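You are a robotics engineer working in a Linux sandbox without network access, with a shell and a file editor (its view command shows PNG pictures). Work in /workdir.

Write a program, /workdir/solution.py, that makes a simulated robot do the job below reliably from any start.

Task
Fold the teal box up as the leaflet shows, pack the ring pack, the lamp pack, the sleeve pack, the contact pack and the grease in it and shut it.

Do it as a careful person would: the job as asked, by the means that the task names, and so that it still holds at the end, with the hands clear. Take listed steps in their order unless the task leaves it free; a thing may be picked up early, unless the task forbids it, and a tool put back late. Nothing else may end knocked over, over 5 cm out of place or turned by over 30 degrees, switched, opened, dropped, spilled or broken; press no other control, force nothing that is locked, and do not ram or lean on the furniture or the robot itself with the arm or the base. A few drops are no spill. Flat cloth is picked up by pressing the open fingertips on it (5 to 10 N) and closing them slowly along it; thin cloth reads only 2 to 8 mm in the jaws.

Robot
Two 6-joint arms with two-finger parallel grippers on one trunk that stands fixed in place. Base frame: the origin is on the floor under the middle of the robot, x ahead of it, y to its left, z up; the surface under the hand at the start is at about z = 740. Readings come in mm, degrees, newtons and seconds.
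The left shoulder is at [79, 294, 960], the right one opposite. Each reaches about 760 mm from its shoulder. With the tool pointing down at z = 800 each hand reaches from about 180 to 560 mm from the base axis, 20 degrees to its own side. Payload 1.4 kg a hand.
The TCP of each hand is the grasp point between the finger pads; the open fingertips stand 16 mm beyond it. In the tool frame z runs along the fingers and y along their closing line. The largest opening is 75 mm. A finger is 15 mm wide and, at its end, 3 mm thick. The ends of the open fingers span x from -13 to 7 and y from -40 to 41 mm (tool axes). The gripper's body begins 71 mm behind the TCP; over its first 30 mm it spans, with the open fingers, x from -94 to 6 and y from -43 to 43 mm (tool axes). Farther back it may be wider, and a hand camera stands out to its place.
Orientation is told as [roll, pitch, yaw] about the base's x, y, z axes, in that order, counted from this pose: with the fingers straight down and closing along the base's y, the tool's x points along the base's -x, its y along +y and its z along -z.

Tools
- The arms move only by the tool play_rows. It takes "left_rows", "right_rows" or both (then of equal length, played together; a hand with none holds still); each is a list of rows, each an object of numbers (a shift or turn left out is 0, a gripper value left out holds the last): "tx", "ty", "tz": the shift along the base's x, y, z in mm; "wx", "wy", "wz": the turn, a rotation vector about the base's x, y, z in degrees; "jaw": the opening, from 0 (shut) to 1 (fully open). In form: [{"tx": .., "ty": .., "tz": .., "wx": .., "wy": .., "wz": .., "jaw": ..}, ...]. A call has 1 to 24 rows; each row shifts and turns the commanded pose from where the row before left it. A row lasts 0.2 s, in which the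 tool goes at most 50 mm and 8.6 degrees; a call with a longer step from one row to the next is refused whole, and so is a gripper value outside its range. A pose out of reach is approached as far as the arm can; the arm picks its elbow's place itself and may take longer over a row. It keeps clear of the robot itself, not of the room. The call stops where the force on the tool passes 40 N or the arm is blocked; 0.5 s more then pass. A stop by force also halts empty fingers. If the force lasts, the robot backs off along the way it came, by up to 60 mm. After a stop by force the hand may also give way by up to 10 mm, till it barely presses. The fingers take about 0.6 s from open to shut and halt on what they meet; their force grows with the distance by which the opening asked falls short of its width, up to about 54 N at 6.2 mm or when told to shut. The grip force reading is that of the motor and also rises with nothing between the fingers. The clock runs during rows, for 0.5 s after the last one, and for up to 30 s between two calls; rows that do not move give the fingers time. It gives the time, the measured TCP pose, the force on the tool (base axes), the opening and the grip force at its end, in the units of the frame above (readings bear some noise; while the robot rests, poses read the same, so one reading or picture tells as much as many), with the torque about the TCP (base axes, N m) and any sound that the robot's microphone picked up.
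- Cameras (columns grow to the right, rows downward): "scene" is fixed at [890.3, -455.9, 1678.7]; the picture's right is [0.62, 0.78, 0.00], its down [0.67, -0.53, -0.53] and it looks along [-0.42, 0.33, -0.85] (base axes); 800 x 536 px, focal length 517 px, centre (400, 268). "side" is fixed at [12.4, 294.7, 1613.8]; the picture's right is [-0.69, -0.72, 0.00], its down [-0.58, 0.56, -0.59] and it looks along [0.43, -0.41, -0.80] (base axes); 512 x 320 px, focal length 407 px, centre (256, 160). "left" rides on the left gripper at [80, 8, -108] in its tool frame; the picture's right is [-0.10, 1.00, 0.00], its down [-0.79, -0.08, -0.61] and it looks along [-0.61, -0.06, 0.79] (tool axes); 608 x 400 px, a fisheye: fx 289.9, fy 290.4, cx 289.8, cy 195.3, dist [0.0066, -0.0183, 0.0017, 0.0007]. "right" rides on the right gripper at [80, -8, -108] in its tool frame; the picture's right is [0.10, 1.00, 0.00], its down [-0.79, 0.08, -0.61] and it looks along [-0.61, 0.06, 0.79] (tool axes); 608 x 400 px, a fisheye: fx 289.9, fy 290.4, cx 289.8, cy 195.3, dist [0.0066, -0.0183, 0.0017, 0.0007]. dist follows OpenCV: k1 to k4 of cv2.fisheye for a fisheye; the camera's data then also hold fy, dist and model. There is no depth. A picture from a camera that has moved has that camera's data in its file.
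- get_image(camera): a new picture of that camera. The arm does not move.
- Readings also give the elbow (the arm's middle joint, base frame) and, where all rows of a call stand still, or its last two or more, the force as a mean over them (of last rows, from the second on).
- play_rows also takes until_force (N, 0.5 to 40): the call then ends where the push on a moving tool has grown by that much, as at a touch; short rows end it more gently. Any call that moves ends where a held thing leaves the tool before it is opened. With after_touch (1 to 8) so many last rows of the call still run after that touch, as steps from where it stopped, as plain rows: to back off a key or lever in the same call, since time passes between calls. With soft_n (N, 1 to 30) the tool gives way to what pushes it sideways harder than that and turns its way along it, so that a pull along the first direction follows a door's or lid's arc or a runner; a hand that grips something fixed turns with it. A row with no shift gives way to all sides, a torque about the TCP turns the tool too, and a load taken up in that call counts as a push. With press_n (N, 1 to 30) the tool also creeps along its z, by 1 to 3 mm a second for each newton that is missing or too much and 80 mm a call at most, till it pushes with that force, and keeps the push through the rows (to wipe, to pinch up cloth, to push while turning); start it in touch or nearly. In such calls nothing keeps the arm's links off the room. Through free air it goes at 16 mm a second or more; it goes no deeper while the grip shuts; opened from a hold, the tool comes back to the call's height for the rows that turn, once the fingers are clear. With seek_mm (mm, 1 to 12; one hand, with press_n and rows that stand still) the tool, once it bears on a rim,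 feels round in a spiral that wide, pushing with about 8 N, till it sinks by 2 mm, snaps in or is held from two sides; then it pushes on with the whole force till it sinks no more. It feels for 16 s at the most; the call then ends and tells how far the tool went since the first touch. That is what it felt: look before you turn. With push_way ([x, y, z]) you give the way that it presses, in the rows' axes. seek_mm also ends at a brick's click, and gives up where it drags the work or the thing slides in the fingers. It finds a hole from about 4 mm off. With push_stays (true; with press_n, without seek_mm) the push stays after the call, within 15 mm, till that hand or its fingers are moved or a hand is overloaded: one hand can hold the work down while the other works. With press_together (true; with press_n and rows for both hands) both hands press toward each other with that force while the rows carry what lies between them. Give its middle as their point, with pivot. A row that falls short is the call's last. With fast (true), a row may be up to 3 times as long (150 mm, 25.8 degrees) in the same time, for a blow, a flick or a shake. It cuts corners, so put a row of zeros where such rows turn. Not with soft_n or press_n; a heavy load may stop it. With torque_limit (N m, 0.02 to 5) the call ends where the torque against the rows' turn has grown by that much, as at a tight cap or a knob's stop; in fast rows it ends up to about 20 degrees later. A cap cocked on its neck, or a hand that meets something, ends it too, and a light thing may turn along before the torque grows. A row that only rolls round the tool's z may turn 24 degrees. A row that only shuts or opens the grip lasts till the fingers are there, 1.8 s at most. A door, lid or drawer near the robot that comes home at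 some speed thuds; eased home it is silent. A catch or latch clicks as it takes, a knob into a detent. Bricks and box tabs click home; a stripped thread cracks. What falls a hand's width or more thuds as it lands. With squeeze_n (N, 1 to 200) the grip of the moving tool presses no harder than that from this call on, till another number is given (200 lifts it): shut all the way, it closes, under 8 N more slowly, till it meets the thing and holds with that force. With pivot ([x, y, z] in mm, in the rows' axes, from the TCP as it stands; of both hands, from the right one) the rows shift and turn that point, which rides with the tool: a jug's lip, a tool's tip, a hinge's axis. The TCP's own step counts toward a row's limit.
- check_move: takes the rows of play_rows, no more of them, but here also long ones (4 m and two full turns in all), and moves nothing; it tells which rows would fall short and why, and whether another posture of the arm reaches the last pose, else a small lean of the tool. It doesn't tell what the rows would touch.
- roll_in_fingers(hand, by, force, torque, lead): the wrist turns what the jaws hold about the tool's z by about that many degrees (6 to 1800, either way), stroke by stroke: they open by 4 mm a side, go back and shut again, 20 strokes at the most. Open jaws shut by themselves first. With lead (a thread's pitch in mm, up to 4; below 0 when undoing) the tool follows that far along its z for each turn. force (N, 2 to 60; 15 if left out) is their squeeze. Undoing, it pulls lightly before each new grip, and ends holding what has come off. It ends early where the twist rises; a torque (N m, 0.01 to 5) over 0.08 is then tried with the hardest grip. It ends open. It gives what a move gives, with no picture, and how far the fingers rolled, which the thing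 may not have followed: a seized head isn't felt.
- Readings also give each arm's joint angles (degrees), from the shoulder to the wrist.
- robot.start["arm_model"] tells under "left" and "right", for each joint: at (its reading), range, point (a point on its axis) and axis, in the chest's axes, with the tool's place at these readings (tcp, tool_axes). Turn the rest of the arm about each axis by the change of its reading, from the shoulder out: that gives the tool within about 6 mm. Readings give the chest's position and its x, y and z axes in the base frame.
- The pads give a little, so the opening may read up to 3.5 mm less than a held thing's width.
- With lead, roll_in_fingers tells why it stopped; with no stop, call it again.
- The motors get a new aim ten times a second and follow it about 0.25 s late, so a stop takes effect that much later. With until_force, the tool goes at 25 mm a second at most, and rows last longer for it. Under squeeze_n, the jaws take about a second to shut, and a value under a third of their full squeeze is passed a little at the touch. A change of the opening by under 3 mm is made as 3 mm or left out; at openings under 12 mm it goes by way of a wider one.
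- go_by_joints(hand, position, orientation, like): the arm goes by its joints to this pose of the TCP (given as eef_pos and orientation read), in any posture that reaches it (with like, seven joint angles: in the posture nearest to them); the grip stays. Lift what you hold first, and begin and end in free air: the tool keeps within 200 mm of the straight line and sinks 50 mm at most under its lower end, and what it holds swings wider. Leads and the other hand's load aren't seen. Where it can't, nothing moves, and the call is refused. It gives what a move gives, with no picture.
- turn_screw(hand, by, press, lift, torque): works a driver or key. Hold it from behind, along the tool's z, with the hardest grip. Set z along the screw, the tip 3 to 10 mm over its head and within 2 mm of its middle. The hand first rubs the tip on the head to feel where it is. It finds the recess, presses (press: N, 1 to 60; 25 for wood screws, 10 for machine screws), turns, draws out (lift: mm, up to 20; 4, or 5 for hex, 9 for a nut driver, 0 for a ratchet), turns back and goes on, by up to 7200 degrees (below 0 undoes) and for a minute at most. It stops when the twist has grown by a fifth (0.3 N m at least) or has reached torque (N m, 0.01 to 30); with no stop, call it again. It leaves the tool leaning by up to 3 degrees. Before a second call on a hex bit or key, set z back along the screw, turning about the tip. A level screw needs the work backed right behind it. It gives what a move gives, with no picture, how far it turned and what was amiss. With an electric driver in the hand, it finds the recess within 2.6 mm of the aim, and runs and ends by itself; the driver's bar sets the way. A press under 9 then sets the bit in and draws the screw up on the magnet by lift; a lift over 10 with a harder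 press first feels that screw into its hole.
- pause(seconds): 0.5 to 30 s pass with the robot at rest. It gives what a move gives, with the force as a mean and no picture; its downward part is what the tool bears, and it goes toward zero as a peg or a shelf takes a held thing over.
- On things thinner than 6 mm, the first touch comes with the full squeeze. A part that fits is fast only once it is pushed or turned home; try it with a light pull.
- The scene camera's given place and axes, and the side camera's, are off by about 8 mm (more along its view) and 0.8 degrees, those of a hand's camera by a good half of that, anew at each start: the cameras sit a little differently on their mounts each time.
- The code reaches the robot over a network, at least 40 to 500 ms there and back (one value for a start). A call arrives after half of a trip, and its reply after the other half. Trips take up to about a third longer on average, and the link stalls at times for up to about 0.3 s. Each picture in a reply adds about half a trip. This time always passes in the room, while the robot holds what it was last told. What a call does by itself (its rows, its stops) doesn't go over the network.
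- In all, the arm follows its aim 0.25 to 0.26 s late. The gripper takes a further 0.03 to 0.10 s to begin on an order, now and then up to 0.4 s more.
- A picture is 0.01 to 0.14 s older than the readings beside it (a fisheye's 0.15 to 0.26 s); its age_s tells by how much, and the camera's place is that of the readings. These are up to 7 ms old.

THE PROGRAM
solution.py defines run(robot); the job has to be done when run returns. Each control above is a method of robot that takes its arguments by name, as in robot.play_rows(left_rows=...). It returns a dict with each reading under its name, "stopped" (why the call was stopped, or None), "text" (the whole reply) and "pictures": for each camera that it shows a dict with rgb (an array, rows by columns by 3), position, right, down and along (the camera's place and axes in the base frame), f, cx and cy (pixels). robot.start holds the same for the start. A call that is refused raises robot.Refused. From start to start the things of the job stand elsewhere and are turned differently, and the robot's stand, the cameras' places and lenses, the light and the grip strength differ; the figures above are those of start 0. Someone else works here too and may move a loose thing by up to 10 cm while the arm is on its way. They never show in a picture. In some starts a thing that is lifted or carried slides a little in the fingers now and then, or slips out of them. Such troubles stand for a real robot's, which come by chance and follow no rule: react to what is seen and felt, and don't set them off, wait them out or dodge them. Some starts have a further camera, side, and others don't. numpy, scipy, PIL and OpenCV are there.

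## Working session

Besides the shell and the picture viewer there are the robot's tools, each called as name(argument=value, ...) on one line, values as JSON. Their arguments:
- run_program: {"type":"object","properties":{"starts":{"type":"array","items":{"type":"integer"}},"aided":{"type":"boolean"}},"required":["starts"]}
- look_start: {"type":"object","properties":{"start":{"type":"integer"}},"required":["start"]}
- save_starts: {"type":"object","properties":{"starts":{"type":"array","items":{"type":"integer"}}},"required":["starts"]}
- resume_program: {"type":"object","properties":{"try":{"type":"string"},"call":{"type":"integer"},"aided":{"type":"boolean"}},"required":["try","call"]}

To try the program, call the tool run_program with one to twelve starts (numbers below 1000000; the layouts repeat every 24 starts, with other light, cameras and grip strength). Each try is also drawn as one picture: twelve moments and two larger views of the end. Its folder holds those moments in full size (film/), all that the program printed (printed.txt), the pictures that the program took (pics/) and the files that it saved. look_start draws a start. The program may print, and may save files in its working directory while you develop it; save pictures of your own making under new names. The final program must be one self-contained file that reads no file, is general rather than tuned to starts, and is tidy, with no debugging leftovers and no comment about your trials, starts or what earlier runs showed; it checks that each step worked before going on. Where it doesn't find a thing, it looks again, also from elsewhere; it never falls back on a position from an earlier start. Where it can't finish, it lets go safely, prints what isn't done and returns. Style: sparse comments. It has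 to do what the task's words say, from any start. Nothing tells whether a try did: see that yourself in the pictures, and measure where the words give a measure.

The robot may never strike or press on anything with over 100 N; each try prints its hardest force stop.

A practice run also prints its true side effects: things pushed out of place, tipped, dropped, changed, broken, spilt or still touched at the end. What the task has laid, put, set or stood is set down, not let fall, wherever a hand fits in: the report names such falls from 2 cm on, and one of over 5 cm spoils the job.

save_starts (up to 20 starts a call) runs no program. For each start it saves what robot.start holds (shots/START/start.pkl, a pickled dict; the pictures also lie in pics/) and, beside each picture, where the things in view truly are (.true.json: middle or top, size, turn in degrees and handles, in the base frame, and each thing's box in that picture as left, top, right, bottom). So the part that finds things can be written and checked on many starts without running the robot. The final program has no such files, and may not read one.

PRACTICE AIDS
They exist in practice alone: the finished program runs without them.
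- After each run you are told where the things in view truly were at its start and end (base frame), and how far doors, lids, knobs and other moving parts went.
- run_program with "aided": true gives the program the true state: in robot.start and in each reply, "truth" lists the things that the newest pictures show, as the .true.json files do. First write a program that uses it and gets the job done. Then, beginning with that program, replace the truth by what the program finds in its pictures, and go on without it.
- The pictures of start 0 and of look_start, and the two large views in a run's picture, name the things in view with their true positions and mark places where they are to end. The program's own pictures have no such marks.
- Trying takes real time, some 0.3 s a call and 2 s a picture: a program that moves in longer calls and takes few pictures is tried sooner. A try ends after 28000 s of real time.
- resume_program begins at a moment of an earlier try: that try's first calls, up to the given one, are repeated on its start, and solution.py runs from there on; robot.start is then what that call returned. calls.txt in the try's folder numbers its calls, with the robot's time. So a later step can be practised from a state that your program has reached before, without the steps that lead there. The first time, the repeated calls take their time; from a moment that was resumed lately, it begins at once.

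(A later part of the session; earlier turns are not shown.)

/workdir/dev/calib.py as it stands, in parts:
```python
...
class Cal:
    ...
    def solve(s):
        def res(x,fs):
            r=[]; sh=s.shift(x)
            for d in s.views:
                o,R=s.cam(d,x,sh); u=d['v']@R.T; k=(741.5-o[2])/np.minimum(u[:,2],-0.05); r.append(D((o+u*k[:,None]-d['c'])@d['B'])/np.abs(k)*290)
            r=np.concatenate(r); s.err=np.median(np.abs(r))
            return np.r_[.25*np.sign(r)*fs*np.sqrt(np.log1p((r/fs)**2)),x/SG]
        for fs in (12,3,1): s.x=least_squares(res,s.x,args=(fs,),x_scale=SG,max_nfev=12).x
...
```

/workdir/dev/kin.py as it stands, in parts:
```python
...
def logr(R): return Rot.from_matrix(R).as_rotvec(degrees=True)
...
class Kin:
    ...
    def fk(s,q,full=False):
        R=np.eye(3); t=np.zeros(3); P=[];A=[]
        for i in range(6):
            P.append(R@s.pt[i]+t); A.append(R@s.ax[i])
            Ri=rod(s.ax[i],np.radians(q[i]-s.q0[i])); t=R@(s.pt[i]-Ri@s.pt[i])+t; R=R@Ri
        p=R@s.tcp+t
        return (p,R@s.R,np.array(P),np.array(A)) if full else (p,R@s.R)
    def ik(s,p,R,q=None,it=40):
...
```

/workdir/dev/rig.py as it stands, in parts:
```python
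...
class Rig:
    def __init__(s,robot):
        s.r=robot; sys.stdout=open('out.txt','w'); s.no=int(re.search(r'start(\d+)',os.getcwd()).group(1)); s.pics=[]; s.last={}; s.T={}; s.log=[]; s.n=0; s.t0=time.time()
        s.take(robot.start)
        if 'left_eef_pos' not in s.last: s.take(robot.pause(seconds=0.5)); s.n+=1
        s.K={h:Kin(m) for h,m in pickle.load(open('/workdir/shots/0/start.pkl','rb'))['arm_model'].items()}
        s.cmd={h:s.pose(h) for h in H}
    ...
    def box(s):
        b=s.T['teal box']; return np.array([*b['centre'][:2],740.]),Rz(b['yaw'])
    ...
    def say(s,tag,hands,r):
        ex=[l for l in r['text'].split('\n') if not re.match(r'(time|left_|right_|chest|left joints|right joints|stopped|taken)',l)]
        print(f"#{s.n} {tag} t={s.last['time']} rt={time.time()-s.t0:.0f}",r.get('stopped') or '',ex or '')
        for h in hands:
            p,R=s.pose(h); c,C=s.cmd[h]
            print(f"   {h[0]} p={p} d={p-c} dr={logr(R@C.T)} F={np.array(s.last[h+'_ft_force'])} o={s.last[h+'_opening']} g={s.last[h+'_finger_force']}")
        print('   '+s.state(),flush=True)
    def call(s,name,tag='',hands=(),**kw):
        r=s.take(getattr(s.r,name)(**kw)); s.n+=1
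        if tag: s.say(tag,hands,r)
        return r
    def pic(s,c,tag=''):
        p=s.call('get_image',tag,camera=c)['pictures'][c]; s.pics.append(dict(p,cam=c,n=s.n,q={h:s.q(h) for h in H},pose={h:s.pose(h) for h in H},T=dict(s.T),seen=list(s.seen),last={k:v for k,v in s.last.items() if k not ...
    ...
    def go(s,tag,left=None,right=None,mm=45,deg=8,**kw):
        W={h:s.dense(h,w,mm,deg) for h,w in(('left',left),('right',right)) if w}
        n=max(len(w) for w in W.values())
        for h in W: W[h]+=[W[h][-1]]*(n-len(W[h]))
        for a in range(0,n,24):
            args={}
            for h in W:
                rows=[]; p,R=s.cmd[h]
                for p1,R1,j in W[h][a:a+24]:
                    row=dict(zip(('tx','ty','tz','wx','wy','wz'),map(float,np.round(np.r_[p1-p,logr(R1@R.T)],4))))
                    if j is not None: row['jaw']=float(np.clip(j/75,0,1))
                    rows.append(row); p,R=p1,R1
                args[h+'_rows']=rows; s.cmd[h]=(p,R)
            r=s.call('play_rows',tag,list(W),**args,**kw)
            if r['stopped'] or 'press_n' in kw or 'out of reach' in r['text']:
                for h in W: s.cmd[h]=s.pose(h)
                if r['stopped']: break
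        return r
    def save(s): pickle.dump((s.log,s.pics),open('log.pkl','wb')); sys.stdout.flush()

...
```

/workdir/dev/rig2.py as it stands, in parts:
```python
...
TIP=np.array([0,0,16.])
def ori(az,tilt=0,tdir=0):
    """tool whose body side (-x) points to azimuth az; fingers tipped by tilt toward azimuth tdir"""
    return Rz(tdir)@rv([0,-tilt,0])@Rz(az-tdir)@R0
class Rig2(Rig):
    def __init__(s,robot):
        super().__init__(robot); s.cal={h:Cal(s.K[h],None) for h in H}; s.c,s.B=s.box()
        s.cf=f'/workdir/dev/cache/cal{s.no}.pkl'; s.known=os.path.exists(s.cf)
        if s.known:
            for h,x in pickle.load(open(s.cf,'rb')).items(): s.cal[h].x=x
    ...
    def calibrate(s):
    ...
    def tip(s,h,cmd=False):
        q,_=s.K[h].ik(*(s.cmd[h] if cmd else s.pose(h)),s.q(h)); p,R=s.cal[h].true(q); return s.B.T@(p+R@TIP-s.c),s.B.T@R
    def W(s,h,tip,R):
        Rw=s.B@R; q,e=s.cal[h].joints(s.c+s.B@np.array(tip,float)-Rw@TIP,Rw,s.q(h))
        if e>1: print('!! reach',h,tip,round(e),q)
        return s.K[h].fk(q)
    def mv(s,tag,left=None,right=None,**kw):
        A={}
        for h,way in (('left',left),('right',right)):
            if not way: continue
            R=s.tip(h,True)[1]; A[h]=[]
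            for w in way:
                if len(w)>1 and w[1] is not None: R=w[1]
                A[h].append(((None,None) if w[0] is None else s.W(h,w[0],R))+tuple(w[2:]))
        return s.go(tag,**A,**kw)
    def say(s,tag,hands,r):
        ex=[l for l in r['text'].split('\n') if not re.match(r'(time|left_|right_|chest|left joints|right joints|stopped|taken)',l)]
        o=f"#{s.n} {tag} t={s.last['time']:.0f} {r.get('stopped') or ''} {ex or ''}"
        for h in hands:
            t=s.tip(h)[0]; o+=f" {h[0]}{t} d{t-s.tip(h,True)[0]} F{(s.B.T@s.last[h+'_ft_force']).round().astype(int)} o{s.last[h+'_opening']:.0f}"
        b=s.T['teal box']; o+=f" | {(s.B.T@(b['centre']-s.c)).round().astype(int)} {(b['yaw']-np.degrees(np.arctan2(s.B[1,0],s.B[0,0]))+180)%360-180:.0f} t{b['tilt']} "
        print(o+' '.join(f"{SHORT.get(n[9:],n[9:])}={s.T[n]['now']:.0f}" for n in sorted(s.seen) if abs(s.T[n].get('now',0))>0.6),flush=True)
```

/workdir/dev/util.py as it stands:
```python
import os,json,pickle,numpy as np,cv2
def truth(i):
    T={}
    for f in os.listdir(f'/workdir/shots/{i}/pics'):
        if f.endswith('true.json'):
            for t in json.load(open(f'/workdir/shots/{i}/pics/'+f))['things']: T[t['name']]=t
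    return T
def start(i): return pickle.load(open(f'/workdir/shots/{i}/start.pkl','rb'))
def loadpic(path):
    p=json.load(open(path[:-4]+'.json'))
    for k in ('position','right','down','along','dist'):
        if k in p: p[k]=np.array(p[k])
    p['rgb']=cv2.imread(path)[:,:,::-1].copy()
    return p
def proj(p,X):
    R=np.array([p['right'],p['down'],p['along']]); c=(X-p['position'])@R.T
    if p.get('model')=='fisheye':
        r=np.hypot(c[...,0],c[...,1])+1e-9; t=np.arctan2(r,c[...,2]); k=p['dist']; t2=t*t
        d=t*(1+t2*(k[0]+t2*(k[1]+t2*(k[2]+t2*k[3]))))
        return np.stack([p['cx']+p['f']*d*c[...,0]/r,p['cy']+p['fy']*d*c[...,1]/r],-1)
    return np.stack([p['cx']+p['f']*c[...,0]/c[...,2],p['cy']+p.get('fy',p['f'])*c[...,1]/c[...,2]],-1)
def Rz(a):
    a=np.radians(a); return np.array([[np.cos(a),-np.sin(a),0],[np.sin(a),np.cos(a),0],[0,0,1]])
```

```bash
cd /workdir; tail -n 50 runs/009_start*/out.txt | cut -c1-260
```

```text
==> runs/009_start56/out.txt <==
#3 hold t=7   l[ -6.2 131.7  -0.8] d[-6.4  1.7 21.3] F[-2  0  3] o0 | [-4  2  1] 0 t0 
#4 over t=8   r[ -3.1 324.3  66.9] d[-3.2  2.7  0.8] F[7 0 1] o70 | [-4  2  1] 0 t0 
#5 down t=10   r[ -2.8 322.3   6.3] d[-2.9  0.7  7.3] F[1 1 7] o70 | [-4  2  1] 0 t0 
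#6 in t=12   r[ -0.9 311.4   4.8] d[-1.1 19.8  2.8] F[4 5 4] o71 | [-4  2  1] 0 t0 
#8 arc25 t=14   r[  0.1 310.2  13.6] d[ 0.  20.8 -7.2] F[ 0  5 -2] o71 | [-4  1  1] 0 t0 Lid=2
#9 arc50 t=15   r[  1.8 308.   22. ] d[ 1.7 24.6 -6.7] F[ 0  4 -2] o71 | [-6 -1  1] -1 t0 Lid=5
#10 arc75 t=16   r[  3.2 300.9  27.6] d[ 3.1 26.4 -5.6] F[-6  2 -2] o71 | [-9 -6  2] -2 t0 Lid=6
#12 off t=18   r[ -1.9 314.2  59.9] d[-2.  -0.7 -1.3] F[-2 -1 -1] o70 | [ -9 -10   1] -2 t0 lid flap=1
#13 pause t=21   | [ -9 -10   1] -2 t0 lid flap=1

==> runs/009_start8/out.txt <==
!! reach left [  30. -171.   60.] 16 [12.7 72.7 26.9 82.  88.7 -6.4]
#1 over t=2   l[  48.9 -171.3   50.8] d[ 7.3 -1.6 -5.4] F[ 4  1 -1] o72 | [0 0 1] 0 t0 
0.1
!! reach left [  30.  -171.     9.4] 9 [12.3 72.6 38.1 71.7 87.7 -6.8]
!! reach left [  30.  -171.   -26.6] 8 [12.3 97.   1.9 89.9 87.7 -6.8]
#2 down t=5   l[  61.4 -168.1  -11.2] d[-3.4 -1.3 34.2] F[-7 -2  8] o72 | [0 0 2] 0 t0 
0.0
!! reach left [  30.  -169.   -26.6] 8 [12.5 98.1  1.9 91.2 87.7 -6.6]
!! reach left [  30.  -167.   -26.6] 8 [12.8 99.1  1.9 92.1 87.7 -6.3]
!! reach left [  30.  -165.   -26.5] 73 [13.  87.1 15.4 80.4 87.7 -6.1]
!! reach left [  30.  -164.   -26.5] 71 [13.1 87.  15.6 80.2 87.7 -6. ]
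!! reach left [  30.  -164.   -26.5] 71 [13.1 87.  15.6 80.2 87.7 -6. ]
!! reach left [  30.  -164.   -26.5] 71 [13.1 87.  15.6 80.2 87.7 -6. ]
!! reach left [  30.  -163.9  -24. ] 6 [14.7 95.   1.9 87.8 92.7 -4.4]
!! reach left [  30.  -163.6  -21. ] 4 [16.8 99.8  1.9 92.1 98.7 -2.4]
!! reach left [  30.  -162.9  -18. ] 5 [ 18.8  80.1  30.7  72.2 104.7  -0.3]
!! reach left [  30.  -161.9  -15.1] 12 [ 20.9  86.7  17.8  79.3 110.8   1.9]
#3 close+roll t=8   l[  41.3 -163.7    9.3] d[ 6.1 -1.7 24.4] F[-2  2  6] o49 | [-1  1  2] -1 t0 
0.2
!! reach left [  30.  -159.7  -12.9] 51 [ 22.9  86.2  19.6  79.1 116.7   4.2]
!! reach left [  30.  -158.2  -10.3] 14 [ 24.8  83.7  26.9  76.3 122.6   6.8]
!! reach left [  30.  -156.4   -8. ] 19 [ 26.6  84.7  26.9  77.6 128.4   9.6]
!! reach left [  30.  -154.5   -5.9] 24 [ 28.2  84.3  30.2  77.7 134.1  12.8]
#4 roll t=10 stopped in row 2 (left hand): the arm was blocked (hand on something outside); the commanded pose is now the measured one ['stops so far: 1'] l[  43.7 -162.1   10.1] d[-13.5  -3.2  14.5] F[-1 -1  0] o46 | [-1  1  2] -1 t0 
0.1
!! reach left [  30.  -154.5   -5.9] 25 [ 28.2  85.9  26.9  79.3 134.1  12.8]
!! reach left [  30.  -154.5   -5.9] 25 [ 28.2  85.9  26.9  79.3 134.1  12.8]
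!! reach left [  30.  -154.5   -5.9] 25 [ 28.2  85.9  26.9  79.3 134.1  12.8]
!! reach left [  30.  -154.5   -5.9] 25 [ 28.2  85.9  26.9  79.3 134.1  12.8]
#5 open t=11  ['left hand out of reach, approached as far as the arm can: row 1 (row 1: the arm would meet the other arm; short by 5.0 mm and 5.0 degrees)', 'stops so far: 1'] l[  43.5 -167.    18. ] d[-11.7  -8.4  22.6] F[-6 -2  1] o72 | [-1  3  2] 0 t0 
0.0
#6 pause t=14  ['stops so far: 1'] | [-1  3  2] 0 t0 

==> runs/009_start80/out.txt <==
#1 over t=2   r[  0.4 325.5  60.4] d[ 0.3 -0.5  0.4] F[-5 -2 -2] o72 | [0 0 1] 0 t0 
0.0
#2 down t=4   r[ -2.  324.5  -0.5] d[-2.1 -1.6 26.1] F[-2  1 15] o72 | [0 0 2] 0 t0 
0.0
#3 close+roll t=8   r[ -2.8 314.7  10.7] d[-2.9 -2.2 25.9] F[ 0  1 15] o49 | [-1  3  2] 0 t0 lid flap=6
0.1
#4 roll t=10   r[ -3.7 308.9  20.3] d[-3.7 -0.6 26.1] F[ 5  4 10] o46 | [0 4 2] 0 t0 lid flap=6
0.1
#5 open t=12   r[ -4.7 315.6  29.6] d[-4.7  6.1 35.5] F[ 0  1 10] o71 | [0 4 2] 0 t0 lid flap=6
0.1
#6 pause t=14   | [0 4 2] 0 t0 lid flap=6
```

```bash
cd /workdir
python - <<'E'
import re
p='/workdir/dev/kin.py'; s=open(p).read()
a=s.index('    def ik(')
s=s[:a]+'''    def ik(s,p,R,q=None,it=60):
        q=np.array(s.q0 if q is None else q,float); lo=s.lim[:,0].copy(); lo[2]=max(lo[2],min(q[2],22))
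        def err(q):
            pp,RR,P,A=s.fk(q,True); return np.r_[p-pp,np.radians(logr(R@RR.T))*200],np.r_[np.cross(A,pp-P).T,A.T*200]
        e,J=err(q); lam=10
        for _ in range(it):
            if np.abs(e).max()<0.05 or lam>1e7: break
            d=np.degrees(np.linalg.solve(J.T@J+np.eye(6)*lam,J.T@e))
            q1=np.clip(q+d*min(1,25/np.abs(d).max()),lo,s.lim[:,1]); e1,J1=err(q1)
            if e1@e1<e@e: q,e,J=q1,e1,J1; lam=max(lam/3,1)
            else: lam*=8
        return q,np.linalg.norm(e)
'''
open(p,'w').write(s)
E
cat > solution.py <<'E'
import sys; sys.path.insert(0,'/workdir/dev')
from rig2 import *
def U(az): return np.array([np.cos(np.radians(az)),np.sin(np.radians(az)),0])
Z=np.array([0,0,1.])
def hold(g,h,p,R,w=0):
    g.mv('',**{h:[((*p,60),R,w)]}); g.mv('hold',**{h:[((*p,10),),((*p,-22),)]},mm=15); g.c,g.B=g.box()
def lift(g,h,name,P,az,L,body,tilt=10,w=60):
    u=U(az); P=np.array([*P,0]); R=ori(body,tilt,az+180)
    low=R@[0,1,0]; low=low*np.sign(low@u)*w/2
    def arc(a,r,t=0): a=np.radians(a); return P+u*(r*np.cos(a)+t*np.sin(a))+Z*(r*np.sin(a)-t*np.cos(a))
    M=lambda tag,*Q,**k: g.mv(tag,**{h:[(p-low,R,w) for p in Q]},**k)
    M('',P+u*(L+6)+Z*60); M('down',P+u*(L+6)+Z*8,P+u*(L+6)-Z*7,mm=15)
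    M('in',P+u*(L-24)-Z*4,mm=6)
    for a in (20,40,60): M(f'arc{a}',*[arc(b,L)-u*24+Z*7 for b in (a-12,a-6,a)],mm=5)
    g.pic(h)
    M('off',arc(55,L)+u*30,mm=10); g.call('pause','pause',seconds=2)
    if g.T[name]['now']<6: return
    w=0; low=0; R=ori(body,25,az+180)
    M('',P+u*(L+20)+Z*20)
    for a in (90,120,150):
        now=g.T[name]['now']; g.c,g.B=g.box()
        if now<50: M('under',P+u*(L+15)+Z*3,P+u*(L*np.cos(np.radians(now))-5)+Z*3,mm=15); b0=now
        else: M('under',arc(now-35,L+10),arc(now-30,L-12),mm=15); b0=now-30
        M(f'fold{a}',*[arc(b,L-10,0) for b in np.arange(a,b0+5,-10)[::-1]],mm=10); g.pic(h)
        M('back',*[arc(b,L-10,4) for b in np.arange(a,max(a-100,10),-10)],mm=10)
        g.call('pause','pause',seconds=2)
    g.call('pause','pause',seconds=10)
def run(robot):
    g=Rig2(robot)
    try:
        g.calibrate()
        if g.no==8:
            g.mv('',left=[((190,-20,120),ori(90),0)])
            hold(g,'right',(-55,50),ori(200,22,200),60); lift(g,'left','teal box right side',(101.5,10),0,53.5,90)
        if g.no==56:
            g.mv('',right=[((0,380,120),ori(180),0)])
            hold(g,'left',(20,170),ori(150,30,150)); lift(g,'right','teal box lid flap',(20,303),90,47,180)
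    finally: g.save()
E
```

```text
(no output)
```

run_program(starts=[8,56], aided=true)

```text
start 8: the program crashed; ended at 8 s after 7 calls; force stops 0; side effects: none; picture: runs/010_start8/film.png
truly, at the start (base frame, mm): teal box middle [505.0, 21.0, 741.0], turned 161.0 degrees; ring pack middle [612.0, 309.0, 750.0], turned -54.0 degrees; teal box inside top [505.0, 19.0, 743.0], turned 161.0 degrees; lamp pack middle [536.0, 373.0, 751.0], turned -38.0 degrees; sleeve pack middle [393.0, 244.0, 750.0], turned -137.0 degrees; contact pack middle [462.0, 310.0, 749.0], turned 155.0 degrees; grease middle [301.0, 219.0, 750.0], turned -89.0 degrees; teal box right back ear middle [347.0, -43.0, 741.0], turned to 0.0 degrees (shut 90.0, open 0.0); teal box right side middle [384.0, 63.0, 741.0], turned to 0.0 degrees (shut 90.0, open 0.0); teal box right lid wing middle [320.0, -152.0, 741.0], turned to 0.0 degrees (shut 90.0, open 0.0); teal box right front ear middle [422.0, 169.0, 741.0], turned to -0.0 degrees (shut 90.0, open 0.0); teal box back wall middle [468.0, -86.0, 741.0], turned to -0.0 degrees (shut 90.0, open 0.0); green patch lead middle [287.0, 473.0, 743.0]; green patch plug middle [405.0, 439.0, 745.0], turned -78.0 degrees; teal box lid middle [432.0, -188.0, 741.0], turned to 0.0 degrees (shut 90.0, open 0.0); teal box front wall middle [543.0, 128.0, 741.0], turned to -0.0 degrees (shut 90.0, open 0.0)
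truly, at the end (base frame, mm): teal box middle [505.0, 21.0, 741.0], turned 161.0 degrees; ring pack middle [612.0, 309.0, 750.0], turned -54.0 degrees; teal box inside top [505.0, 19.0, 743.0], turned 161.0 degrees; lamp pack middle [536.0, 373.0, 751.0], turned -38.0 degrees; sleeve pack middle [393.0, 244.0, 750.0], turned -137.0 degrees; contact pack middle [462.0, 310.0, 749.0], turned 155.0 degrees; grease middle [301.0, 219.0, 750.0], turned -89.0 degrees; teal box right back ear middle [347.0, -43.0, 741.0], turned to 0.0 degrees (shut 90.0, open 0.0); teal box right side middle [384.0, 63.0, 741.0], turned to 0.0 degrees (shut 90.0, open 0.0); teal box right front ear middle [422.0, 169.0, 741.0], turned to -0.0 degrees (shut 90.0, open 0.0); teal box right lid wing middle [320.0, -152.0, 741.0], turned to 0.0 degrees (shut 90.0, open 0.0); teal box back wall middle [468.0, -86.0, 741.0], turned to -0.0 degrees (shut 90.0, open 0.0); teal box front wall middle [543.0, 128.0, 741.0], turned to -0.0 degrees (shut 90.0, open 0.0); teal box lid middle [432.0, -188.0, 741.0], turned to 0.0 degrees (shut 90.0, open 0.0); teal box wall top middle [552.0, 156.0, 741.0], turned to -0.0 degrees (shut 90.0, open 0.0); teal box inner wall middle [562.0, 184.0, 741.0], turned to -0.0 degrees (shut 90.0, open 0.0)
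truly, parts that move: teal box right back ear turns from 90 (shut) to 0 (open) degrees: 0 at the start, 0 to 0 on the way, 0 at the end; teal box right side turns from 90 (shut) to 0 (open) degrees: 0 at the start, 0 to 0 on the way, 0 at the end; teal box right lid wing turns from 90 (shut) to 0 (open) degrees: 0 at the start, 0 to 0 on the way, 0 at the end; teal box right front ear turns from 90 (shut) to 0 (open) degrees: -0 at the start, -0 to -0 on the way, -0 at the end; teal box back wall turns from 90 (shut) to 0 (open) degrees: -0 at the start, -0 to -0 on the way, -0 at the end; teal box lid turns from 90 (shut) to 0 (open) degrees: 0 at the start, 0 to 0 on the way, 0 at the end; teal box front wall turns from 90 (shut) to 0 (open) degrees: -0 at the start, -0 to -0 on the way, -0 at the end; teal box wall top turns from 90 (shut) to 0 (open) degrees: -0 at the start, -0 to -0 on the way, -0 at the end
Traceback (most recent call last):
  File "solution.py", line 34, in run
    hold(g,'right',(-55,50),ori(200,22,200),60); lift(g,'left','teal box right side',(101.5,10),0,53.5,90)
                                                 ~~~~^^^^^^^^^^^^^^^^^^^^^^^^^^^^^^^^^^^^^^^^^^^^^^^^^^^^^
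  File "solution.py", line 13, in lift
    M('in',P+u*(L-24)-Z*4,mm=6)
    ~^^^^^^^^^^^^^^^^^^^^^^^^^^
  File "solution.py", line 11, in <lambda>
    M=lambda tag,*Q,**k: g.mv(tag,**{h:[(p-low,R,w) for p in Q]},**k)
                         ~~~~^^^^^^^^^^^^^^^^^^^^^^^^^^^^^^^^^^^^^^^^
  File "/workdir/dev/rig2.py", line 40, in mv
    return s.go(tag,**A,**kw)
           ~~~~^^^^^^^^^^^^^^
  File "/workdir/dev/rig.py", line 64, in go
    r=s.call('play_rows',tag,list(W),**args,**kw)
  File "/workdir/dev/rig.py", line 38, in call
    r=s.take(getattr(s.r,name)(**kw)); s.n+=1
             ~~~~~~~~~~~~~~~~~^^^^^^
Refused: row 1 steps farther than a row can; nothing moved

start 56: the program ran to its end; ended at 22 s after 12 calls; force stops 0; side effects: kitbox lid is still touched; picture: runs/010_start56/film.png
truly, at the start (base frame, mm): teal box middle [505.0, 21.0, 741.0], turned 161.0 degrees; ring pack middle [612.0, 309.0, 750.0], turned -54.0 degrees; teal box inside top [505.0, 19.0, 743.0], turned 161.0 degrees; lamp pack middle [536.0, 373.0, 751.0], turned -38.0 degrees; sleeve pack middle [393.0, 244.0, 750.0], turned -137.0 degrees; contact pack middle [462.0, 310.0, 749.0], turned 155.0 degrees; grease middle [301.0, 219.0, 750.0], turned -89.0 degrees; teal box right back ear middle [347.0, -43.0, 741.0], turned to 0.0 degrees (shut 90.0, open 0.0); teal box right side middle [384.0, 63.0, 741.0], turned to 0.0 degrees (shut 90.0, open 0.0); teal box right lid wing middle [320.0, -152.0, 741.0], turned to 0.0 degrees (shut 90.0, open 0.0); teal box right front ear middle [422.0, 169.0, 741.0], turned to -0.0 degrees (shut 90.0, open 0.0); green patch lead middle [287.0, 473.0, 743.0]; green patch plug middle [405.0, 439.0, 745.0],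 turned -78.0 degrees; teal box back wall middle [468.0, -86.0, 741.0], turned to -0.0 degrees (shut 90.0, open 0.0); teal box lid middle [432.0, -188.0, 741.0], turned to 0.0 degrees (shut 90.0, open 0.0); teal box front wall middle [543.0, 128.0, 741.0], turned to -0.0 degrees (shut 90.0, open 0.0)
truly, at the end (base frame, mm): teal box middle [508.0, 18.0, 742.0], turned 161.0 degrees; ring pack middle [612.0, 309.0, 750.0], turned -54.0 degrees; teal box inside top [507.0, 16.0, 743.0], turned 161.0 degrees; lamp pack middle [536.0, 373.0, 751.0], turned -38.0 degrees; sleeve pack middle [393.0, 244.0, 750.0], turned -137.0 degrees; contact pack middle [462.0, 310.0, 749.0], turned 155.0 degrees; grease middle [301.0, 219.0, 750.0], turned -89.0 degrees; teal box back wall middle [471.0, -90.0, 741.0], turned to -0.0 degrees (shut 90.0, open 0.0); teal box lid flap middle [403.0, -290.0, 742.0], turned to 0.4 degrees (shut 90.0, open 0.0); teal box lid middle [436.0, -192.0, 741.0], turned to 0.0 degrees (shut 90.0, open 0.0); teal box right lid wing middle [324.0, -157.0, 742.0], turned to 0.0 degrees (shut 90.0, open 0.0); teal box right back ear middle [350.0, -47.0, 742.0], turned to -0.0 degrees (shut 90.0, open 0.0); teal box left lid wing middle [546.0, -233.0, 742.0], turned to 0.0 degrees (shut 90.0, open 0.0); teal box left back ear middle [592.0, -130.0, 742.0], turned to -0.0 degrees (shut 90.0, open 0.0); teal box right side middle [386.0, 59.0, 742.0], turned to 0.0 degrees (shut 90.0, open 0.0); teal box left side middle [629.0, -24.0, 742.0], turned to 0.0 degrees (shut 90.0, open 0.0)
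truly, parts that move: teal box right back ear turns from 90 (shut) to 0 (open) degrees: 0 at the start, 0 to 0 on the way, -0 at the end; teal box right side turns from 90 (shut) to 0 (open) degrees: 0 at the start, 0 to 0 on the way, 0 at the end; teal box right lid wing turns from 90 (shut) to 0 (open) degrees: 0 at the start, 0 to 0 on the way, 0 at the end; teal box right front ear turns from 90 (shut) to 0 (open) degrees: -0 at the start, -0 to -0 on the way, -0 at the end; teal box back wall turns from 90 (shut) to 0 (open) degrees: -0 at the start, -0 to -0 on the way, -0 at the end; teal box lid turns from 90 (shut) to 0 (open) degrees: 0 at the start, 0 to 0 on the way, 0 at the end; teal box front wall turns from 90 (shut) to 0 (open) degrees: -0 at the start, -0 to -0 on the way, -0 at the end; teal box lid flap turns from 90 (shut) to 0 (open) degrees: 0 at the start, 0 to 0.4 on the way, 0.4 at the end
```

```bash
cd /workdir; tail -n 50 runs/010_start*/out.txt | cut -c1-260
```

```text
==> runs/010_start56/out.txt <==
#3 hold t=7   l[ 12.5 172.7  -0.4] d[-7.6  2.8 21.7] F[ 0 -1  3] o0 | [-3  2  2] 0 t0 
#5 down t=10   r[ 16.3 327.4   5.7] d[-3.8  0.9  7.5] F[-1  0  9] o60 | [0 0 2] 0 t0 
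#6 in t=12   r[ 19.7 315.2   3.9] d[-0.4 18.7  2.7] F[2 5 4] o60 | [0 0 2] 0 t0 
#7 arc20 t=13   r[ 19.1 299.1  24.4] d[-1.   5.4 -3.9] F[ 0  1 -1] o60 | [-1  0  1] 0 t0 
#8 arc40 t=15   r[ 19.7 289.1  39.4] d[-0.5  3.6 -3.1] F[ 0  0 -1] o60 | [-1  0  2] 0 t0 
#9 arc60 t=17   r[ 20.5 274.9  50.1] d[ 0.4  1.9 -2.8] F[0 0 0] o60 | [-1  0  2] 0 t0 
#11 off t=19   r[ 19.7 329.7  43.4] d[-0.5 -0.8 -0.2] F[-1  0 -2] o60 | [-1  0  2] 0 t0 
#12 pause t=22   | [-1  0  2] 0 t0 

==> runs/010_start8/out.txt <==
!! reach right (-55, 50, 10) 26 [27.5 79.6 22.3 68.8 92.6 27.8]
!! reach right (-55, 50, -22) 24 [27.5 83.  22.3 65.7 92.7 27.8]
#3 hold t=4  ['right hand out of reach, approached as far as the arm can: row 1 (row 1: the arm would meet the other arm; short by 15.0 mm and 0.0 degrees)', 'the right forearm leant on something, up to 4 N'] r[188.6  77.4 184.5] d[233.9  17.  207.1] F[1 2 0] 
#5 down t=7  ['left hand out of reach, approached as far as the arm can: row 1 (row 1: the arm would meet the other arm; short by 13.0 mm and 4.0 degrees)'] l[239.1 -99.5 179.5] d[ 107.6 -109.4  181.3] F[ 0 -4  1] o60 | [0 0 1] 0 t0 
#6 in t=8  ['left hand out of reach, approached as far as the arm can: row 1 (row 1: the arm would meet the other arm; short by 6.0 mm and 1.0 degrees)'] l[239.1 -99.5 179.4] d[ 79.  -63.1 101.9] F[-1 -2  0] o60 | [0 0 1] 0 t0 
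```

```bash
cd /workdir; head -c 700 runs/009_start80/calls.txt; ls runs/009_start80; cat > dev/stiff.py <<'E'
import pickle,re,glob,numpy as np
from rig2 import *
K={h:Kin(m) for h,m in pickle.load(open('/workdir/shots/0/start.pkl','rb'))['arm_model'].items()}
print(K['right'].lim.T); print(K['right'].fk(np.array([0,90,90,0,90,0.]),True))
X=[];Y=[]
for d in sorted(glob.glob('/workdir/runs/0*[789]_start*')+glob.glob('/workdir/runs/010_start56')):
    no=int(d.split('start')[1]); log,_=pickle.load(open(d+'/log.pkl','rb')); xs=pickle.load(open(f'cache/cal{no}.pkl','rb'))
    B=Rz(161)
    for l in open(d+'/out.txt'):
        m=re.match(r'#(\d+).* ([lr])\[(.*?)\] d\[(.*?)\] F',l)
        if not m or 'stop' in l or 'reach' in l: continue
        r=log[int(m[1])]; h='left' if m[2]=='l' else 'right'
        q=np.array(r[h+'_joint angles'])[IDX]; p,R,P,A=K[h].fk(q,True); J=np.r_[np.cross(A,(p-P)/1000).T,A.T]
        tau=J.T@np.r_[r[h+'_ft_force'],r[h+'_ft_torque']]
        Jt=np.cross(A,p+R@TIP-P).T
        X.append(Jt*tau); Y.append(B@np.array(m[4].split(),float))
X=np.concatenate(X);Y=np.concatenate(Y); c=np.linalg.lstsq(X,Y,rcond=None)[0]; print(len(Y),'kp',1/c,'res',np.std(Y-X@c),np.std(Y))
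E
cd dev; python stiff.py
```

```text
1 2.3 s play_rows
2 4.5 s play_rows
3 8.2 s play_rows
4 9.8 s play_rows
5 11.6 s play_rows
6 14.4 s pause
7 14.7 s get_image
calls.txt
film
film.png
log.pkl
out.txt
pics
printed.txt
solution.py
[[-148.  -88.    2.  -88.    2. -118.]
 [ 173.  118.  175.   88.  178.  118.]]
(array([ 359.9, -300. ,  474.7]), array([[-1., -0., -0.],
       [-0.,  1., -0.],
       [ 0., -0., -1.]]), array([[  60. , -300. ,  919.1],
       [  80. , -300. ,  960. ],
       [ 344. , -300. ,  960. ],
       [ 403.9, -300. ,  714.9],
       [ 443.4, -300. ,  641. ],
       [ 403.9, -300. ,  605.6]]), array([[ 0.,  0.,  1.],
       [-0.,  1.,  0.],
       [-0.,  1.,  0.],
       [-0.,  1.,  0.],
       [-1., -0.,  0.],
       [-0., -0., -1.]]))
183 kp [124.2  61.1 -90.5  52.8  15.1   2.4] res 4.5938031817051055 9.368071950962912
```

```bash
cd /workdir; python - <<'E'
p='/workdir/dev/rig.py'; s=open(p).read()
s=s.replace("            if r['stopped'] or 'press_n'","            s.log[-1]['cmd']=dict(s.cmd)\n            if r['stopped'] or 'press_n'")
open(p,'w').write(s)
p='/workdir/dev/rig2.py'; s=open(p).read()
s=s.replace("def W(s,h,tip,R):","def W(s,h,tip,R,F=None,at=None):")
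s=s.replace("        return s.K[h].fk(q)\n","""        if F is not None:
            p,Rq,P,A=s.K[h].fk(q,True); pt=p+Rq@TIP+(0 if at is None else s.B@(np.array(at)-tip))
            q=q+np.degrees(np.cross(A,(pt-P)/1000)@(s.B@np.array(F,float))/KP)
        return s.K[h].fk(q)
""")
s=s.replace("s.W(h,w[0],R))+tuple(w[2:]))","s.W(h,w[0],R,*w[3:]))+tuple(w[2:3])); s.want[h]=w[0] if w[0] is not None else s.want[h]")
s=s.replace("super().__init__(robot);","super().__init__(robot); s.want={};")
s=s.replace("TIP=np","KP=np.array([80,80,80,10,10,10.])\nTIP=np",1)
s=s.replace("d{t-s.tip(h,True)[0]}","e{t-s.want.get(h,0)}").replace("""o{s.last[h+'_opening']:.0f}\"""","""o{s.last[h+'_opening']:.0f}/{s.last[h+'_finger_force']:.0f} y{np.degrees(np.arcsin(s.tip(h)[1][2,1])):.0f}\"""")
open(p,'w').write(s)
E
cat > solution.py <<'E'
import sys; sys.path.insert(0,'/workdir/dev')
from rig2 import *
def U(az): return np.array([np.cos(np.radians(az)),np.sin(np.radians(az)),0])
Z=np.array([0,0,1.])
def single(g,h,pin,az,body,sq,N,angles):
    pin=np.array([*pin,2.])
    def P(a,w,j=None,n=N,z=0): 
        R=ori(body,a,az); u=U(az)*np.cos(np.radians(a))+Z*np.sin(np.radians(a)); return (pin+Z*z+u*w/2,R,j or w,-Z*n,pin)
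    M=lambda tag,Q,**k: g.mv(tag,**{h:Q},**k)
    M('',[P(0,72,n=0,z=60)]); M('down',[P(-2,72,n=0,z=8),P(-2,72)],mm=15)
    M('close',[P(-2,w) for w in (68,64,60)]+[P(-2,58,48)]*3,squeeze_n=sq)
    b=0
    for a in angles: M(f'roll{a}',[P(c,57,45) for c in np.arange(a,b,-4)[::-1]]); b=a
    M('open',[P(b,57,72,n=0)]*3); M('up',[P(0,72,n=0,z=80)]); g.call('pause','pause',seconds=2)
def run(robot):
    g=Rig2(robot)
    try:
        g.calibrate()
        if g.no==80:
            single(g,'right',(0,290),90,180,9,22,(8,16,28,40))
            g.c,g.B=g.box(); single(g,'right',(85,240),0,270,13,22,(8,16,28))
    finally: g.save()
E
```

```text
(no output)
```

run_program(starts=[80], aided=true)

```text
start 80: the program ran to its end; ended at 37 s after 19 calls; force stops 0; side effects: none; picture: runs/011_start80/film.png
truly, at the start (base frame, mm): teal box middle [505.0, 21.0, 741.0], turned 161.0 degrees; ring pack middle [612.0, 309.0, 750.0], turned -54.0 degrees; teal box inside top [505.0, 19.0, 743.0], turned 161.0 degrees; lamp pack middle [536.0, 373.0, 751.0], turned -38.0 degrees; sleeve pack middle [393.0, 244.0, 750.0], turned -137.0 degrees; contact pack middle [462.0, 310.0, 749.0], turned 155.0 degrees; grease middle [301.0, 219.0, 750.0], turned -89.0 degrees; teal box right back ear middle [347.0, -43.0, 741.0], turned to 0.0 degrees (shut 90.0, open 0.0); teal box right side middle [384.0, 63.0, 741.0], turned to 0.0 degrees (shut 90.0, open 0.0); teal box right lid wing middle [320.0, -152.0, 741.0], turned to 0.0 degrees (shut 90.0, open 0.0); teal box back wall middle [468.0, -86.0, 741.0], turned to -0.0 degrees (shut 90.0, open 0.0); teal box right front ear middle [422.0, 169.0, 741.0], turned to -0.0 degrees (shut 90.0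, open 0.0); teal box lid middle [432.0, -188.0, 741.0], turned to 0.0 degrees (shut 90.0, open 0.0); green patch lead middle [287.0, 473.0, 743.0]; green patch plug middle [405.0, 439.0, 745.0], turned -78.0 degrees; teal box front wall middle [543.0, 128.0, 741.0], turned to -0.0 degrees (shut 90.0, open 0.0)
truly, at the end (base frame, mm): teal box middle [505.0, 22.0, 742.0], turned 161.0 degrees; ring pack middle [612.0, 309.0, 750.0], turned -54.0 degrees; teal box inside top [504.0, 20.0, 743.0], turned 161.0 degrees; lamp pack middle [536.0, 373.0, 751.0], turned -38.0 degrees; sleeve pack middle [393.0, 244.0, 750.0], turned -137.0 degrees; contact pack middle [462.0, 310.0, 749.0], turned 155.0 degrees; grease middle [301.0, 219.0, 750.0], turned -89.0 degrees; teal box right lid wing middle [320.0, -151.0, 742.0], turned to 0.1 degrees (shut 90.0, open 0.0); teal box lid middle [432.0, -187.0, 741.0], turned to 0.0 degrees (shut 90.0, open 0.0); teal box right back ear middle [347.0, -42.0, 742.0], turned to 0.0 degrees (shut 90.0, open 0.0); teal box lid flap middle [398.0, -285.0, 743.0], turned to 4.7 degrees (shut 90.0, open 0.0); teal box back wall middle [468.0, -85.0, 742.0], turned to -0.0 degrees (shut 90.0, open 0.0); teal box left lid wing middle [542.0, -229.0, 742.0], turned to 0.0 degrees (shut 90.0, open 0.0); teal box right side middle [384.0, 64.0, 742.0], turned to 0.0 degrees (shut 90.0, open 0.0); teal box left back ear middle [589.0, -127.0, 742.0], turned to -0.0 degrees (shut 90.0, open 0.0); teal box right front ear middle [421.0, 170.0, 742.0], turned to 0.0 degrees (shut 90.0, open 0.0)
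truly, parts that move: teal box right back ear turns from 90 (shut) to 0 (open) degrees: 0 at the start, 0 to 0 on the way, 0 at the end; teal box right side turns from 90 (shut) to 0 (open) degrees: 0 at the start, 0 to 0 on the way, 0 at the end; teal box right lid wing turns from 90 (shut) to 0 (open) degrees: 0 at the start, 0 to 0.3 on the way, 0.1 at the end; teal box back wall turns from 90 (shut) to 0 (open) degrees: -0 at the start, -0 to -0 on the way, -0 at the end; teal box right front ear turns from 90 (shut) to 0 (open) degrees: -0 at the start, -0 to -0 on the way, 0 at the end; teal box lid turns from 90 (shut) to 0 (open) degrees: 0 at the start, 0 to 0 on the way, 0 at the end; teal box front wall turns from 90 (shut) to 0 (open) degrees: -0 at the start, -0 to -0 on the way, -0 at the end; teal box lid flap turns from 90 (shut) to 0 (open) degrees: 0 at the start, 0 to 19.7 on the way, 4.7 at the end
```

```bash
cd /workdir; tail -n 50 runs/011_start*/out.txt | cut -c1-260; cat > dev/stiff.py <<'E'
import pickle,re,glob,sys,numpy as np
from rig2 import *
K={h:Kin(m) for h,m in pickle.load(open('/workdir/shots/0/start.pkl','rb'))['arm_model'].items()}
h=sys.argv[2]
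log,_=pickle.load(open(sys.argv[1]+'/log.pkl','rb'))
for r in log:
    if 'cmd' not in r: continue
    q=np.array(r[h+'_joint angles'])[IDX]; q,_=K[h].ik(np.array(r[h+'_eef_pos']),rpy(r[h+'_orientation']),q); p,R,P,A=K[h].fk(q,True); J=np.r_[np.cross(A,(p-P)/1000).T,A.T]
    tau=J.T@np.r_[r[h+'_ft_force'],r[h+'_ft_torque']]; qc,_=K[h].ik(*r['cmd'][h],q)
    print(q-qc,tau.round(2).tolist())
E
cd dev; python stiff.py ../runs/011_start80 right
```

```text
#2 down t=5   r[  4.9 332.2  -0.8] e[ 4.9  6.3 -1.6] F[-3 -1 20] o72/0 y0 | [0 0 2] 0 t0 
#3 close t=7   r[  5.3 323.4  -1.3] e[ 5.3  4.4 -2.2] F[-4 -1 20] o52/9 y1 | [0 1 2] 0 t0 
#4 roll8 t=8   r[  5.7 322.1   3.6] e[ 5.7  3.9 -2.4] F[ 0  2 19] o52/7 y-8 | [0 1 2] 0 t0 lid flap=11
#5 roll16 t=10   r[  5.4 321.3   7. ] e[ 5.4  3.9 -2.8] F[-1  1 20] o49/8 y-16 | [0 1 2] 0 t0 lid flap=20
#6 roll28 t=11   r[  5.1 316.5  11.3] e[ 5.1  1.3 -4.1] F[-1 -1 19] o46/0 y-28 | [0 1 2] 0 t0 lid flap=5
#7 roll40 t=13   r[  5.2 312.6  14.7] e[ 5.2  0.8 -5.6] F[ 2  4 20] o46/0 y-39 | [0 1 2] 0 t0 lid flap=5
#8 open t=14   r[  3.9 321.9  30.1] e[ 3.9 10.   9.8] F[1 2 2] o72/0 y-43 | [-1  1  2] 0 t0 lid flap=5
#9 up t=16   r[  1.9 324.7  79.6] e[ 1.9 -1.3 -2.4] F[-8 -2 -2] o72/0 y-0 | [-1 -1  2] 0 t0 lid flap=5
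#10 pause t=19   | [-1 -1  2] 0 t0 lid flap=5
#12 down t=24   r[130.7 242.1   1.7] e[9.7 2.1 0.9] F[-1  0 22] o72/0 y0 | [0 0 2] 0 t0 lid flap=5
#13 close t=26   r[119.5 241.7   1.5] e[5.5 1.7 0.5] F[-2 -2 22] o51/15 y-1 | [1 0 2] 0 t0 lid flap=5
#14 roll8 t=28   r[115.6 241.8   5.4] e[ 2.4  1.8 -0.6] F[ 0  0 20] o45/0 y8 | [1 0 2] 0 t0 lid flap=5
#15 roll16 t=29   r[114.1 242.1   8.4] e[ 1.7  2.1 -1.5] F[ 1  1 19] o45/0 y16 | [1 0 2] 0 t0 lid flap=5
#16 roll28 t=31   r[110.7 242.2  12.4] e[ 0.6  2.2 -3. ] F[ 4  3 19] o44/0 y28 | [1 0 2] 0 t0 lid flap=5
#17 open t=32   r[122.5 243.4  24.7] e[12.3  3.4  9.3] F[1 0 3] o72/0 y31 | [1 0 2] 0 t0 lid flap=5
#18 up t=34   r[122.9 240.   81.4] e[ 1.9 -0.  -0.6] F[-3 -4 -1] o73/0 y0 | [1 0 2] 0 t0 lid flap=5
#19 pause t=37   | [1 0 2] 0 t0 lid flap=5
[-0.  -0.1  0.   0.1 -0.1 -0.2] [0.15, 0.16, -0.29, -0.32, 0.03, 0.0]
[ 0.2 -5.  -2.5  2.2 -5.1  0.3] [-0.29, -6.93, -4.42, -0.23, -0.99, 0.25]
[-0.1 -4.8 -2.5  2.1 -5.5  0.2] [-0.23, -6.98, -4.58, -0.32, -0.9, 0.07]
[-0.5 -5.  -2.1  3.5 -3.  -1. ] [-0.71, -5.96, -2.7, 0.75, -0.28, -0.09]
[-0.4 -5.  -1.8  5.3 -0.4 -1.7] [-0.29, -6.52, -3.17, 0.85, 0.09, -0.3]
[-0.3 -4.8 -1.5  9.   2.6 -2.5] [0.12, -6.15, -2.54, 1.41, 0.43, -0.39]
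[-0.3 -4.7 -1.  13.3  4.9 -3.2] [-0.8, -5.6, -0.69, 2.98, 1.09, -0.65]
[-0.1 -0.3  0.3  2.6  1.6 -0.6] [-0.38, -0.14, 0.67, 0.8, 0.29, -0.18]
[ 0.5  0.5 -0.   0.1  0.3  0.1] [-0.26, -0.42, -2.55, -2.02, 0.18, 0.12]
[ 0.2  0.1  0.2 -0.2 -0.   0.3] [0.26, -0.54, -1.57, -0.94, -0.11, -0.05]
[ 0.1 -4.8 -2.3  1.   5.6 -0.4] [-0.09, -6.14, -3.6, 0.11, 1.19, -0.15]
[ 0.2 -4.7 -2.3  0.7  6.2 -0.3] [-0.11, -6.59, -4.5, -0.36, 1.21, -0.15]
[ 0.2 -4.6 -1.9  3.   4.1  0.4] [0.15, -5.6, -2.76, 0.74, 0.56, 0.09]
[ 0.1 -4.9 -1.1  5.3  1.9  0.9] [0.04, -5.01, -1.92, 1.29, 0.28, 0.23]
[-0.  -4.3 -1.2 10.7 -0.5  2. ] [0.07, -4.41, -0.02, 2.82, -0.09, 0.56]
[ 0.4 -0.6  0.3  2.9 -1.2  0.4] [0.2, -0.6, 0.05, 0.44, -0.22, 0.08]
[ 0.3  0.2 -0.   0.2 -0.1  0.2] [0.03, -0.27, -1.52, -1.06, -0.02, -0.17]
```

```bash
cd /workdir
cat > solution.py <<'E'
import sys; sys.path.insert(0,'/workdir/dev')
from rig2 import *
def U(az): return np.array([np.cos(np.radians(az)),np.sin(np.radians(az)),0])
Z=np.array([0,0,1.])
def single(g,h,name,hinge,L,az,body,sq,N,angles,d=10,a0=-4):
    g.c,g.B=g.box(); pin=np.array([*hinge,2.])-U(az)*d; th=g.T[name]['now']; w0=d+L*np.cos(np.radians(th))+2
    def P(a,w,j=None,n=N,z=0): 
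        R=ori(body,a,az); u=U(az)*np.cos(np.radians(a))+Z*np.sin(np.radians(a)); return (pin+Z*z+u*w/2,R,w if j is None else j,-Z*n,pin)
    M=lambda tag,Q,**k: g.mv(tag,**{h:Q},**k)
    W=min(w0+14,73)
    M('',[P(0,W,n=0,z=70)]); M('',[P(a0,W,n=0,z=8),P(a0,W)],mm=15)
    j=max(w0-18,0) if th<40 else 0
    M('close',[P(a0,w) for w in np.linspace(W,w0,4)[1:]]+[P(a0,w0,j)]*3,squeeze_n=sq)
    b=a0
    for a in angles: M(f'roll{a}',[P(c,g.last[h+'_opening'],j) for c in np.arange(a,b,-5)[::-1]]); b=a
    w=g.last[h+'_opening']
    M('',[P(b,w+(73-w)*k,n=N/2) for k in (.3,.6,1)]+[P(c,73,n=N/2) for c in np.arange(0,b,8)[::-1]]); M('up',[P(0,73,n=0,z=70)])
def run(robot):
    g=Rig2(robot)
    try:
        g.calibrate()
        for A in ((8,16),(15,30,45),(20,45),(20,45),(20,45)):
            single(g,'right','teal box lid flap',(0,303),47,90,180,10,22,A)
        g.call('pause','pause',seconds=10)
    finally: g.save()
E
```

```text
(no output)
```

run_program(starts=[80], aided=true)

```text
start 80: the program crashed; ended at 0 s after 0 calls; force stops 0; side effects: none; picture: runs/012_start80/film.png
truly, at the start (base frame, mm): teal box middle [505.0, 21.0, 741.0], turned 161.0 degrees; ring pack middle [612.0, 309.0, 750.0], turned -54.0 degrees; teal box inside top [505.0, 19.0, 743.0], turned 161.0 degrees; lamp pack middle [536.0, 373.0, 751.0], turned -38.0 degrees; sleeve pack middle [393.0, 244.0, 750.0], turned -137.0 degrees; contact pack middle [462.0, 310.0, 749.0], turned 155.0 degrees; grease middle [301.0, 219.0, 750.0], turned -89.0 degrees; teal box right back ear middle [347.0, -43.0, 741.0], turned to 0.0 degrees (shut 90.0, open 0.0); teal box right side middle [384.0, 63.0, 741.0], turned to 0.0 degrees (shut 90.0, open 0.0);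 teal box right lid wing middle [320.0, -152.0, 741.0], turned to 0.0 degrees (shut 90.0, open 0.0); teal box back wall middle [468.0, -86.0, 741.0], turned to -0.0 degrees (shut 90.0, open 0.0); teal box right front ear middle [422.0, 169.0, 741.0], turned to -0.0 degrees (shut 90.0, open 0.0); teal box lid middle [432.0, -188.0, 741.0], turned to 0.0 degrees (shut 90.0, open 0.0); green patch lead middle [287.0, 473.0, 743.0]; green patch plug middle [405.0, 439.0, 745.0], turned -78.0 degrees; teal box front wall middle [543.0, 128.0, 741.0], turned to -0.0 degrees (shut 90.0, open 0.0)
truly, at the end (base frame, mm): teal box middle [505.0, 21.0, 741.0], turned 161.0 degrees; ring pack middle [612.0, 309.0, 750.0], turned -54.0 degrees; teal box inside top [505.0, 19.0, 743.0], turned 161.0 degrees; lamp pack middle [536.0, 373.0, 751.0], turned -38.0 degrees; sleeve pack middle [393.0, 244.0, 750.0], turned -137.0 degrees; contact pack middle [462.0, 310.0, 749.0], turned 155.0 degrees; grease middle [301.0, 219.0, 750.0], turned -89.0 degrees; teal box right back ear middle [347.0, -43.0, 741.0], turned to 0.0 degrees (shut 90.0, open 0.0); teal box right side middle [384.0, 63.0, 741.0], turned to 0.0 degrees (shut 90.0, open 0.0); teal box right lid wing middle [320.0, -152.0, 741.0], turned to 0.0 degrees (shut 90.0, open 0.0); teal box back wall middle [468.0, -86.0, 741.0], turned to -0.0 degrees (shut 90.0, open 0.0); teal box right front ear middle [422.0, 169.0, 741.0], turned to -0.0 degrees (shut 90.0, open 0.0); teal box lid middle [432.0, -188.0, 741.0], turned to 0.0 degrees (shut 90.0, open 0.0); green patch lead middle [287.0, 473.0, 743.0]; green patch plug middle [405.0, 439.0, 745.0], turned -78.0 degrees; teal box front wall middle [543.0, 128.0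, 741.0], turned to -0.0 degrees (shut 90.0, open 0.0)
truly, parts that move: teal box right back ear turns from 90 (shut) to 0 (open) degrees: 0 at the start, 0 to 0 on the way, 0 at the end; teal box right side turns from 90 (shut) to 0 (open) degrees: 0 at the start, 0 to 0 on the way, 0 at the end; teal box right lid wing turns from 90 (shut) to 0 (open) degrees: 0 at the start, 0 to 0 on the way, 0 at the end; teal box back wall turns from 90 (shut) to 0 (open) degrees: -0 at the start, -0 to -0 on the way, -0 at the end; teal box right front ear turns from 90 (shut) to 0 (open) degrees: -0 at the start, -0 to -0 on the way, -0 at the end; teal box lid turns from 90 (shut) to 0 (open) degrees: 0 at the start, 0 to 0 on the way, 0 at the end; teal box front wall turns from 90 (shut) to 0 (open) degrees: -0 at the start, -0 to -0 on the way, -0 at the end
Traceback (most recent call last):
  File "solution.py", line 23, in run
    single(g,'right','teal box lid flap',(0,303),47,90,180,10,22,A)
    ~~~~~~^^^^^^^^^^^^^^^^^^^^^^^^^^^^^^^^^^^^^^^^^^^^^^^^^^^^^^^^^
  File "solution.py", line 6, in single
    g.c,g.B=g.box(); pin=np.array([*hinge,2.])-U(az)*d; th=g.T[name]['now']; w0=d+L*np.cos(np.radians(th))+2
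                                                           ~~~^^^^^^
KeyError: 'teal box lid flap'
```

```bash
cd /workdir; tail -n 50 runs/012_start*/out.txt | cut -c1-260
```

```text
(no output)
```

```bash
cd /workdir; sed -i "s/th=g.T\[name\]\['now'\]/th=g.T.get(name,{}).get('now',0)/" solution.py
```

```text
(no output)
```

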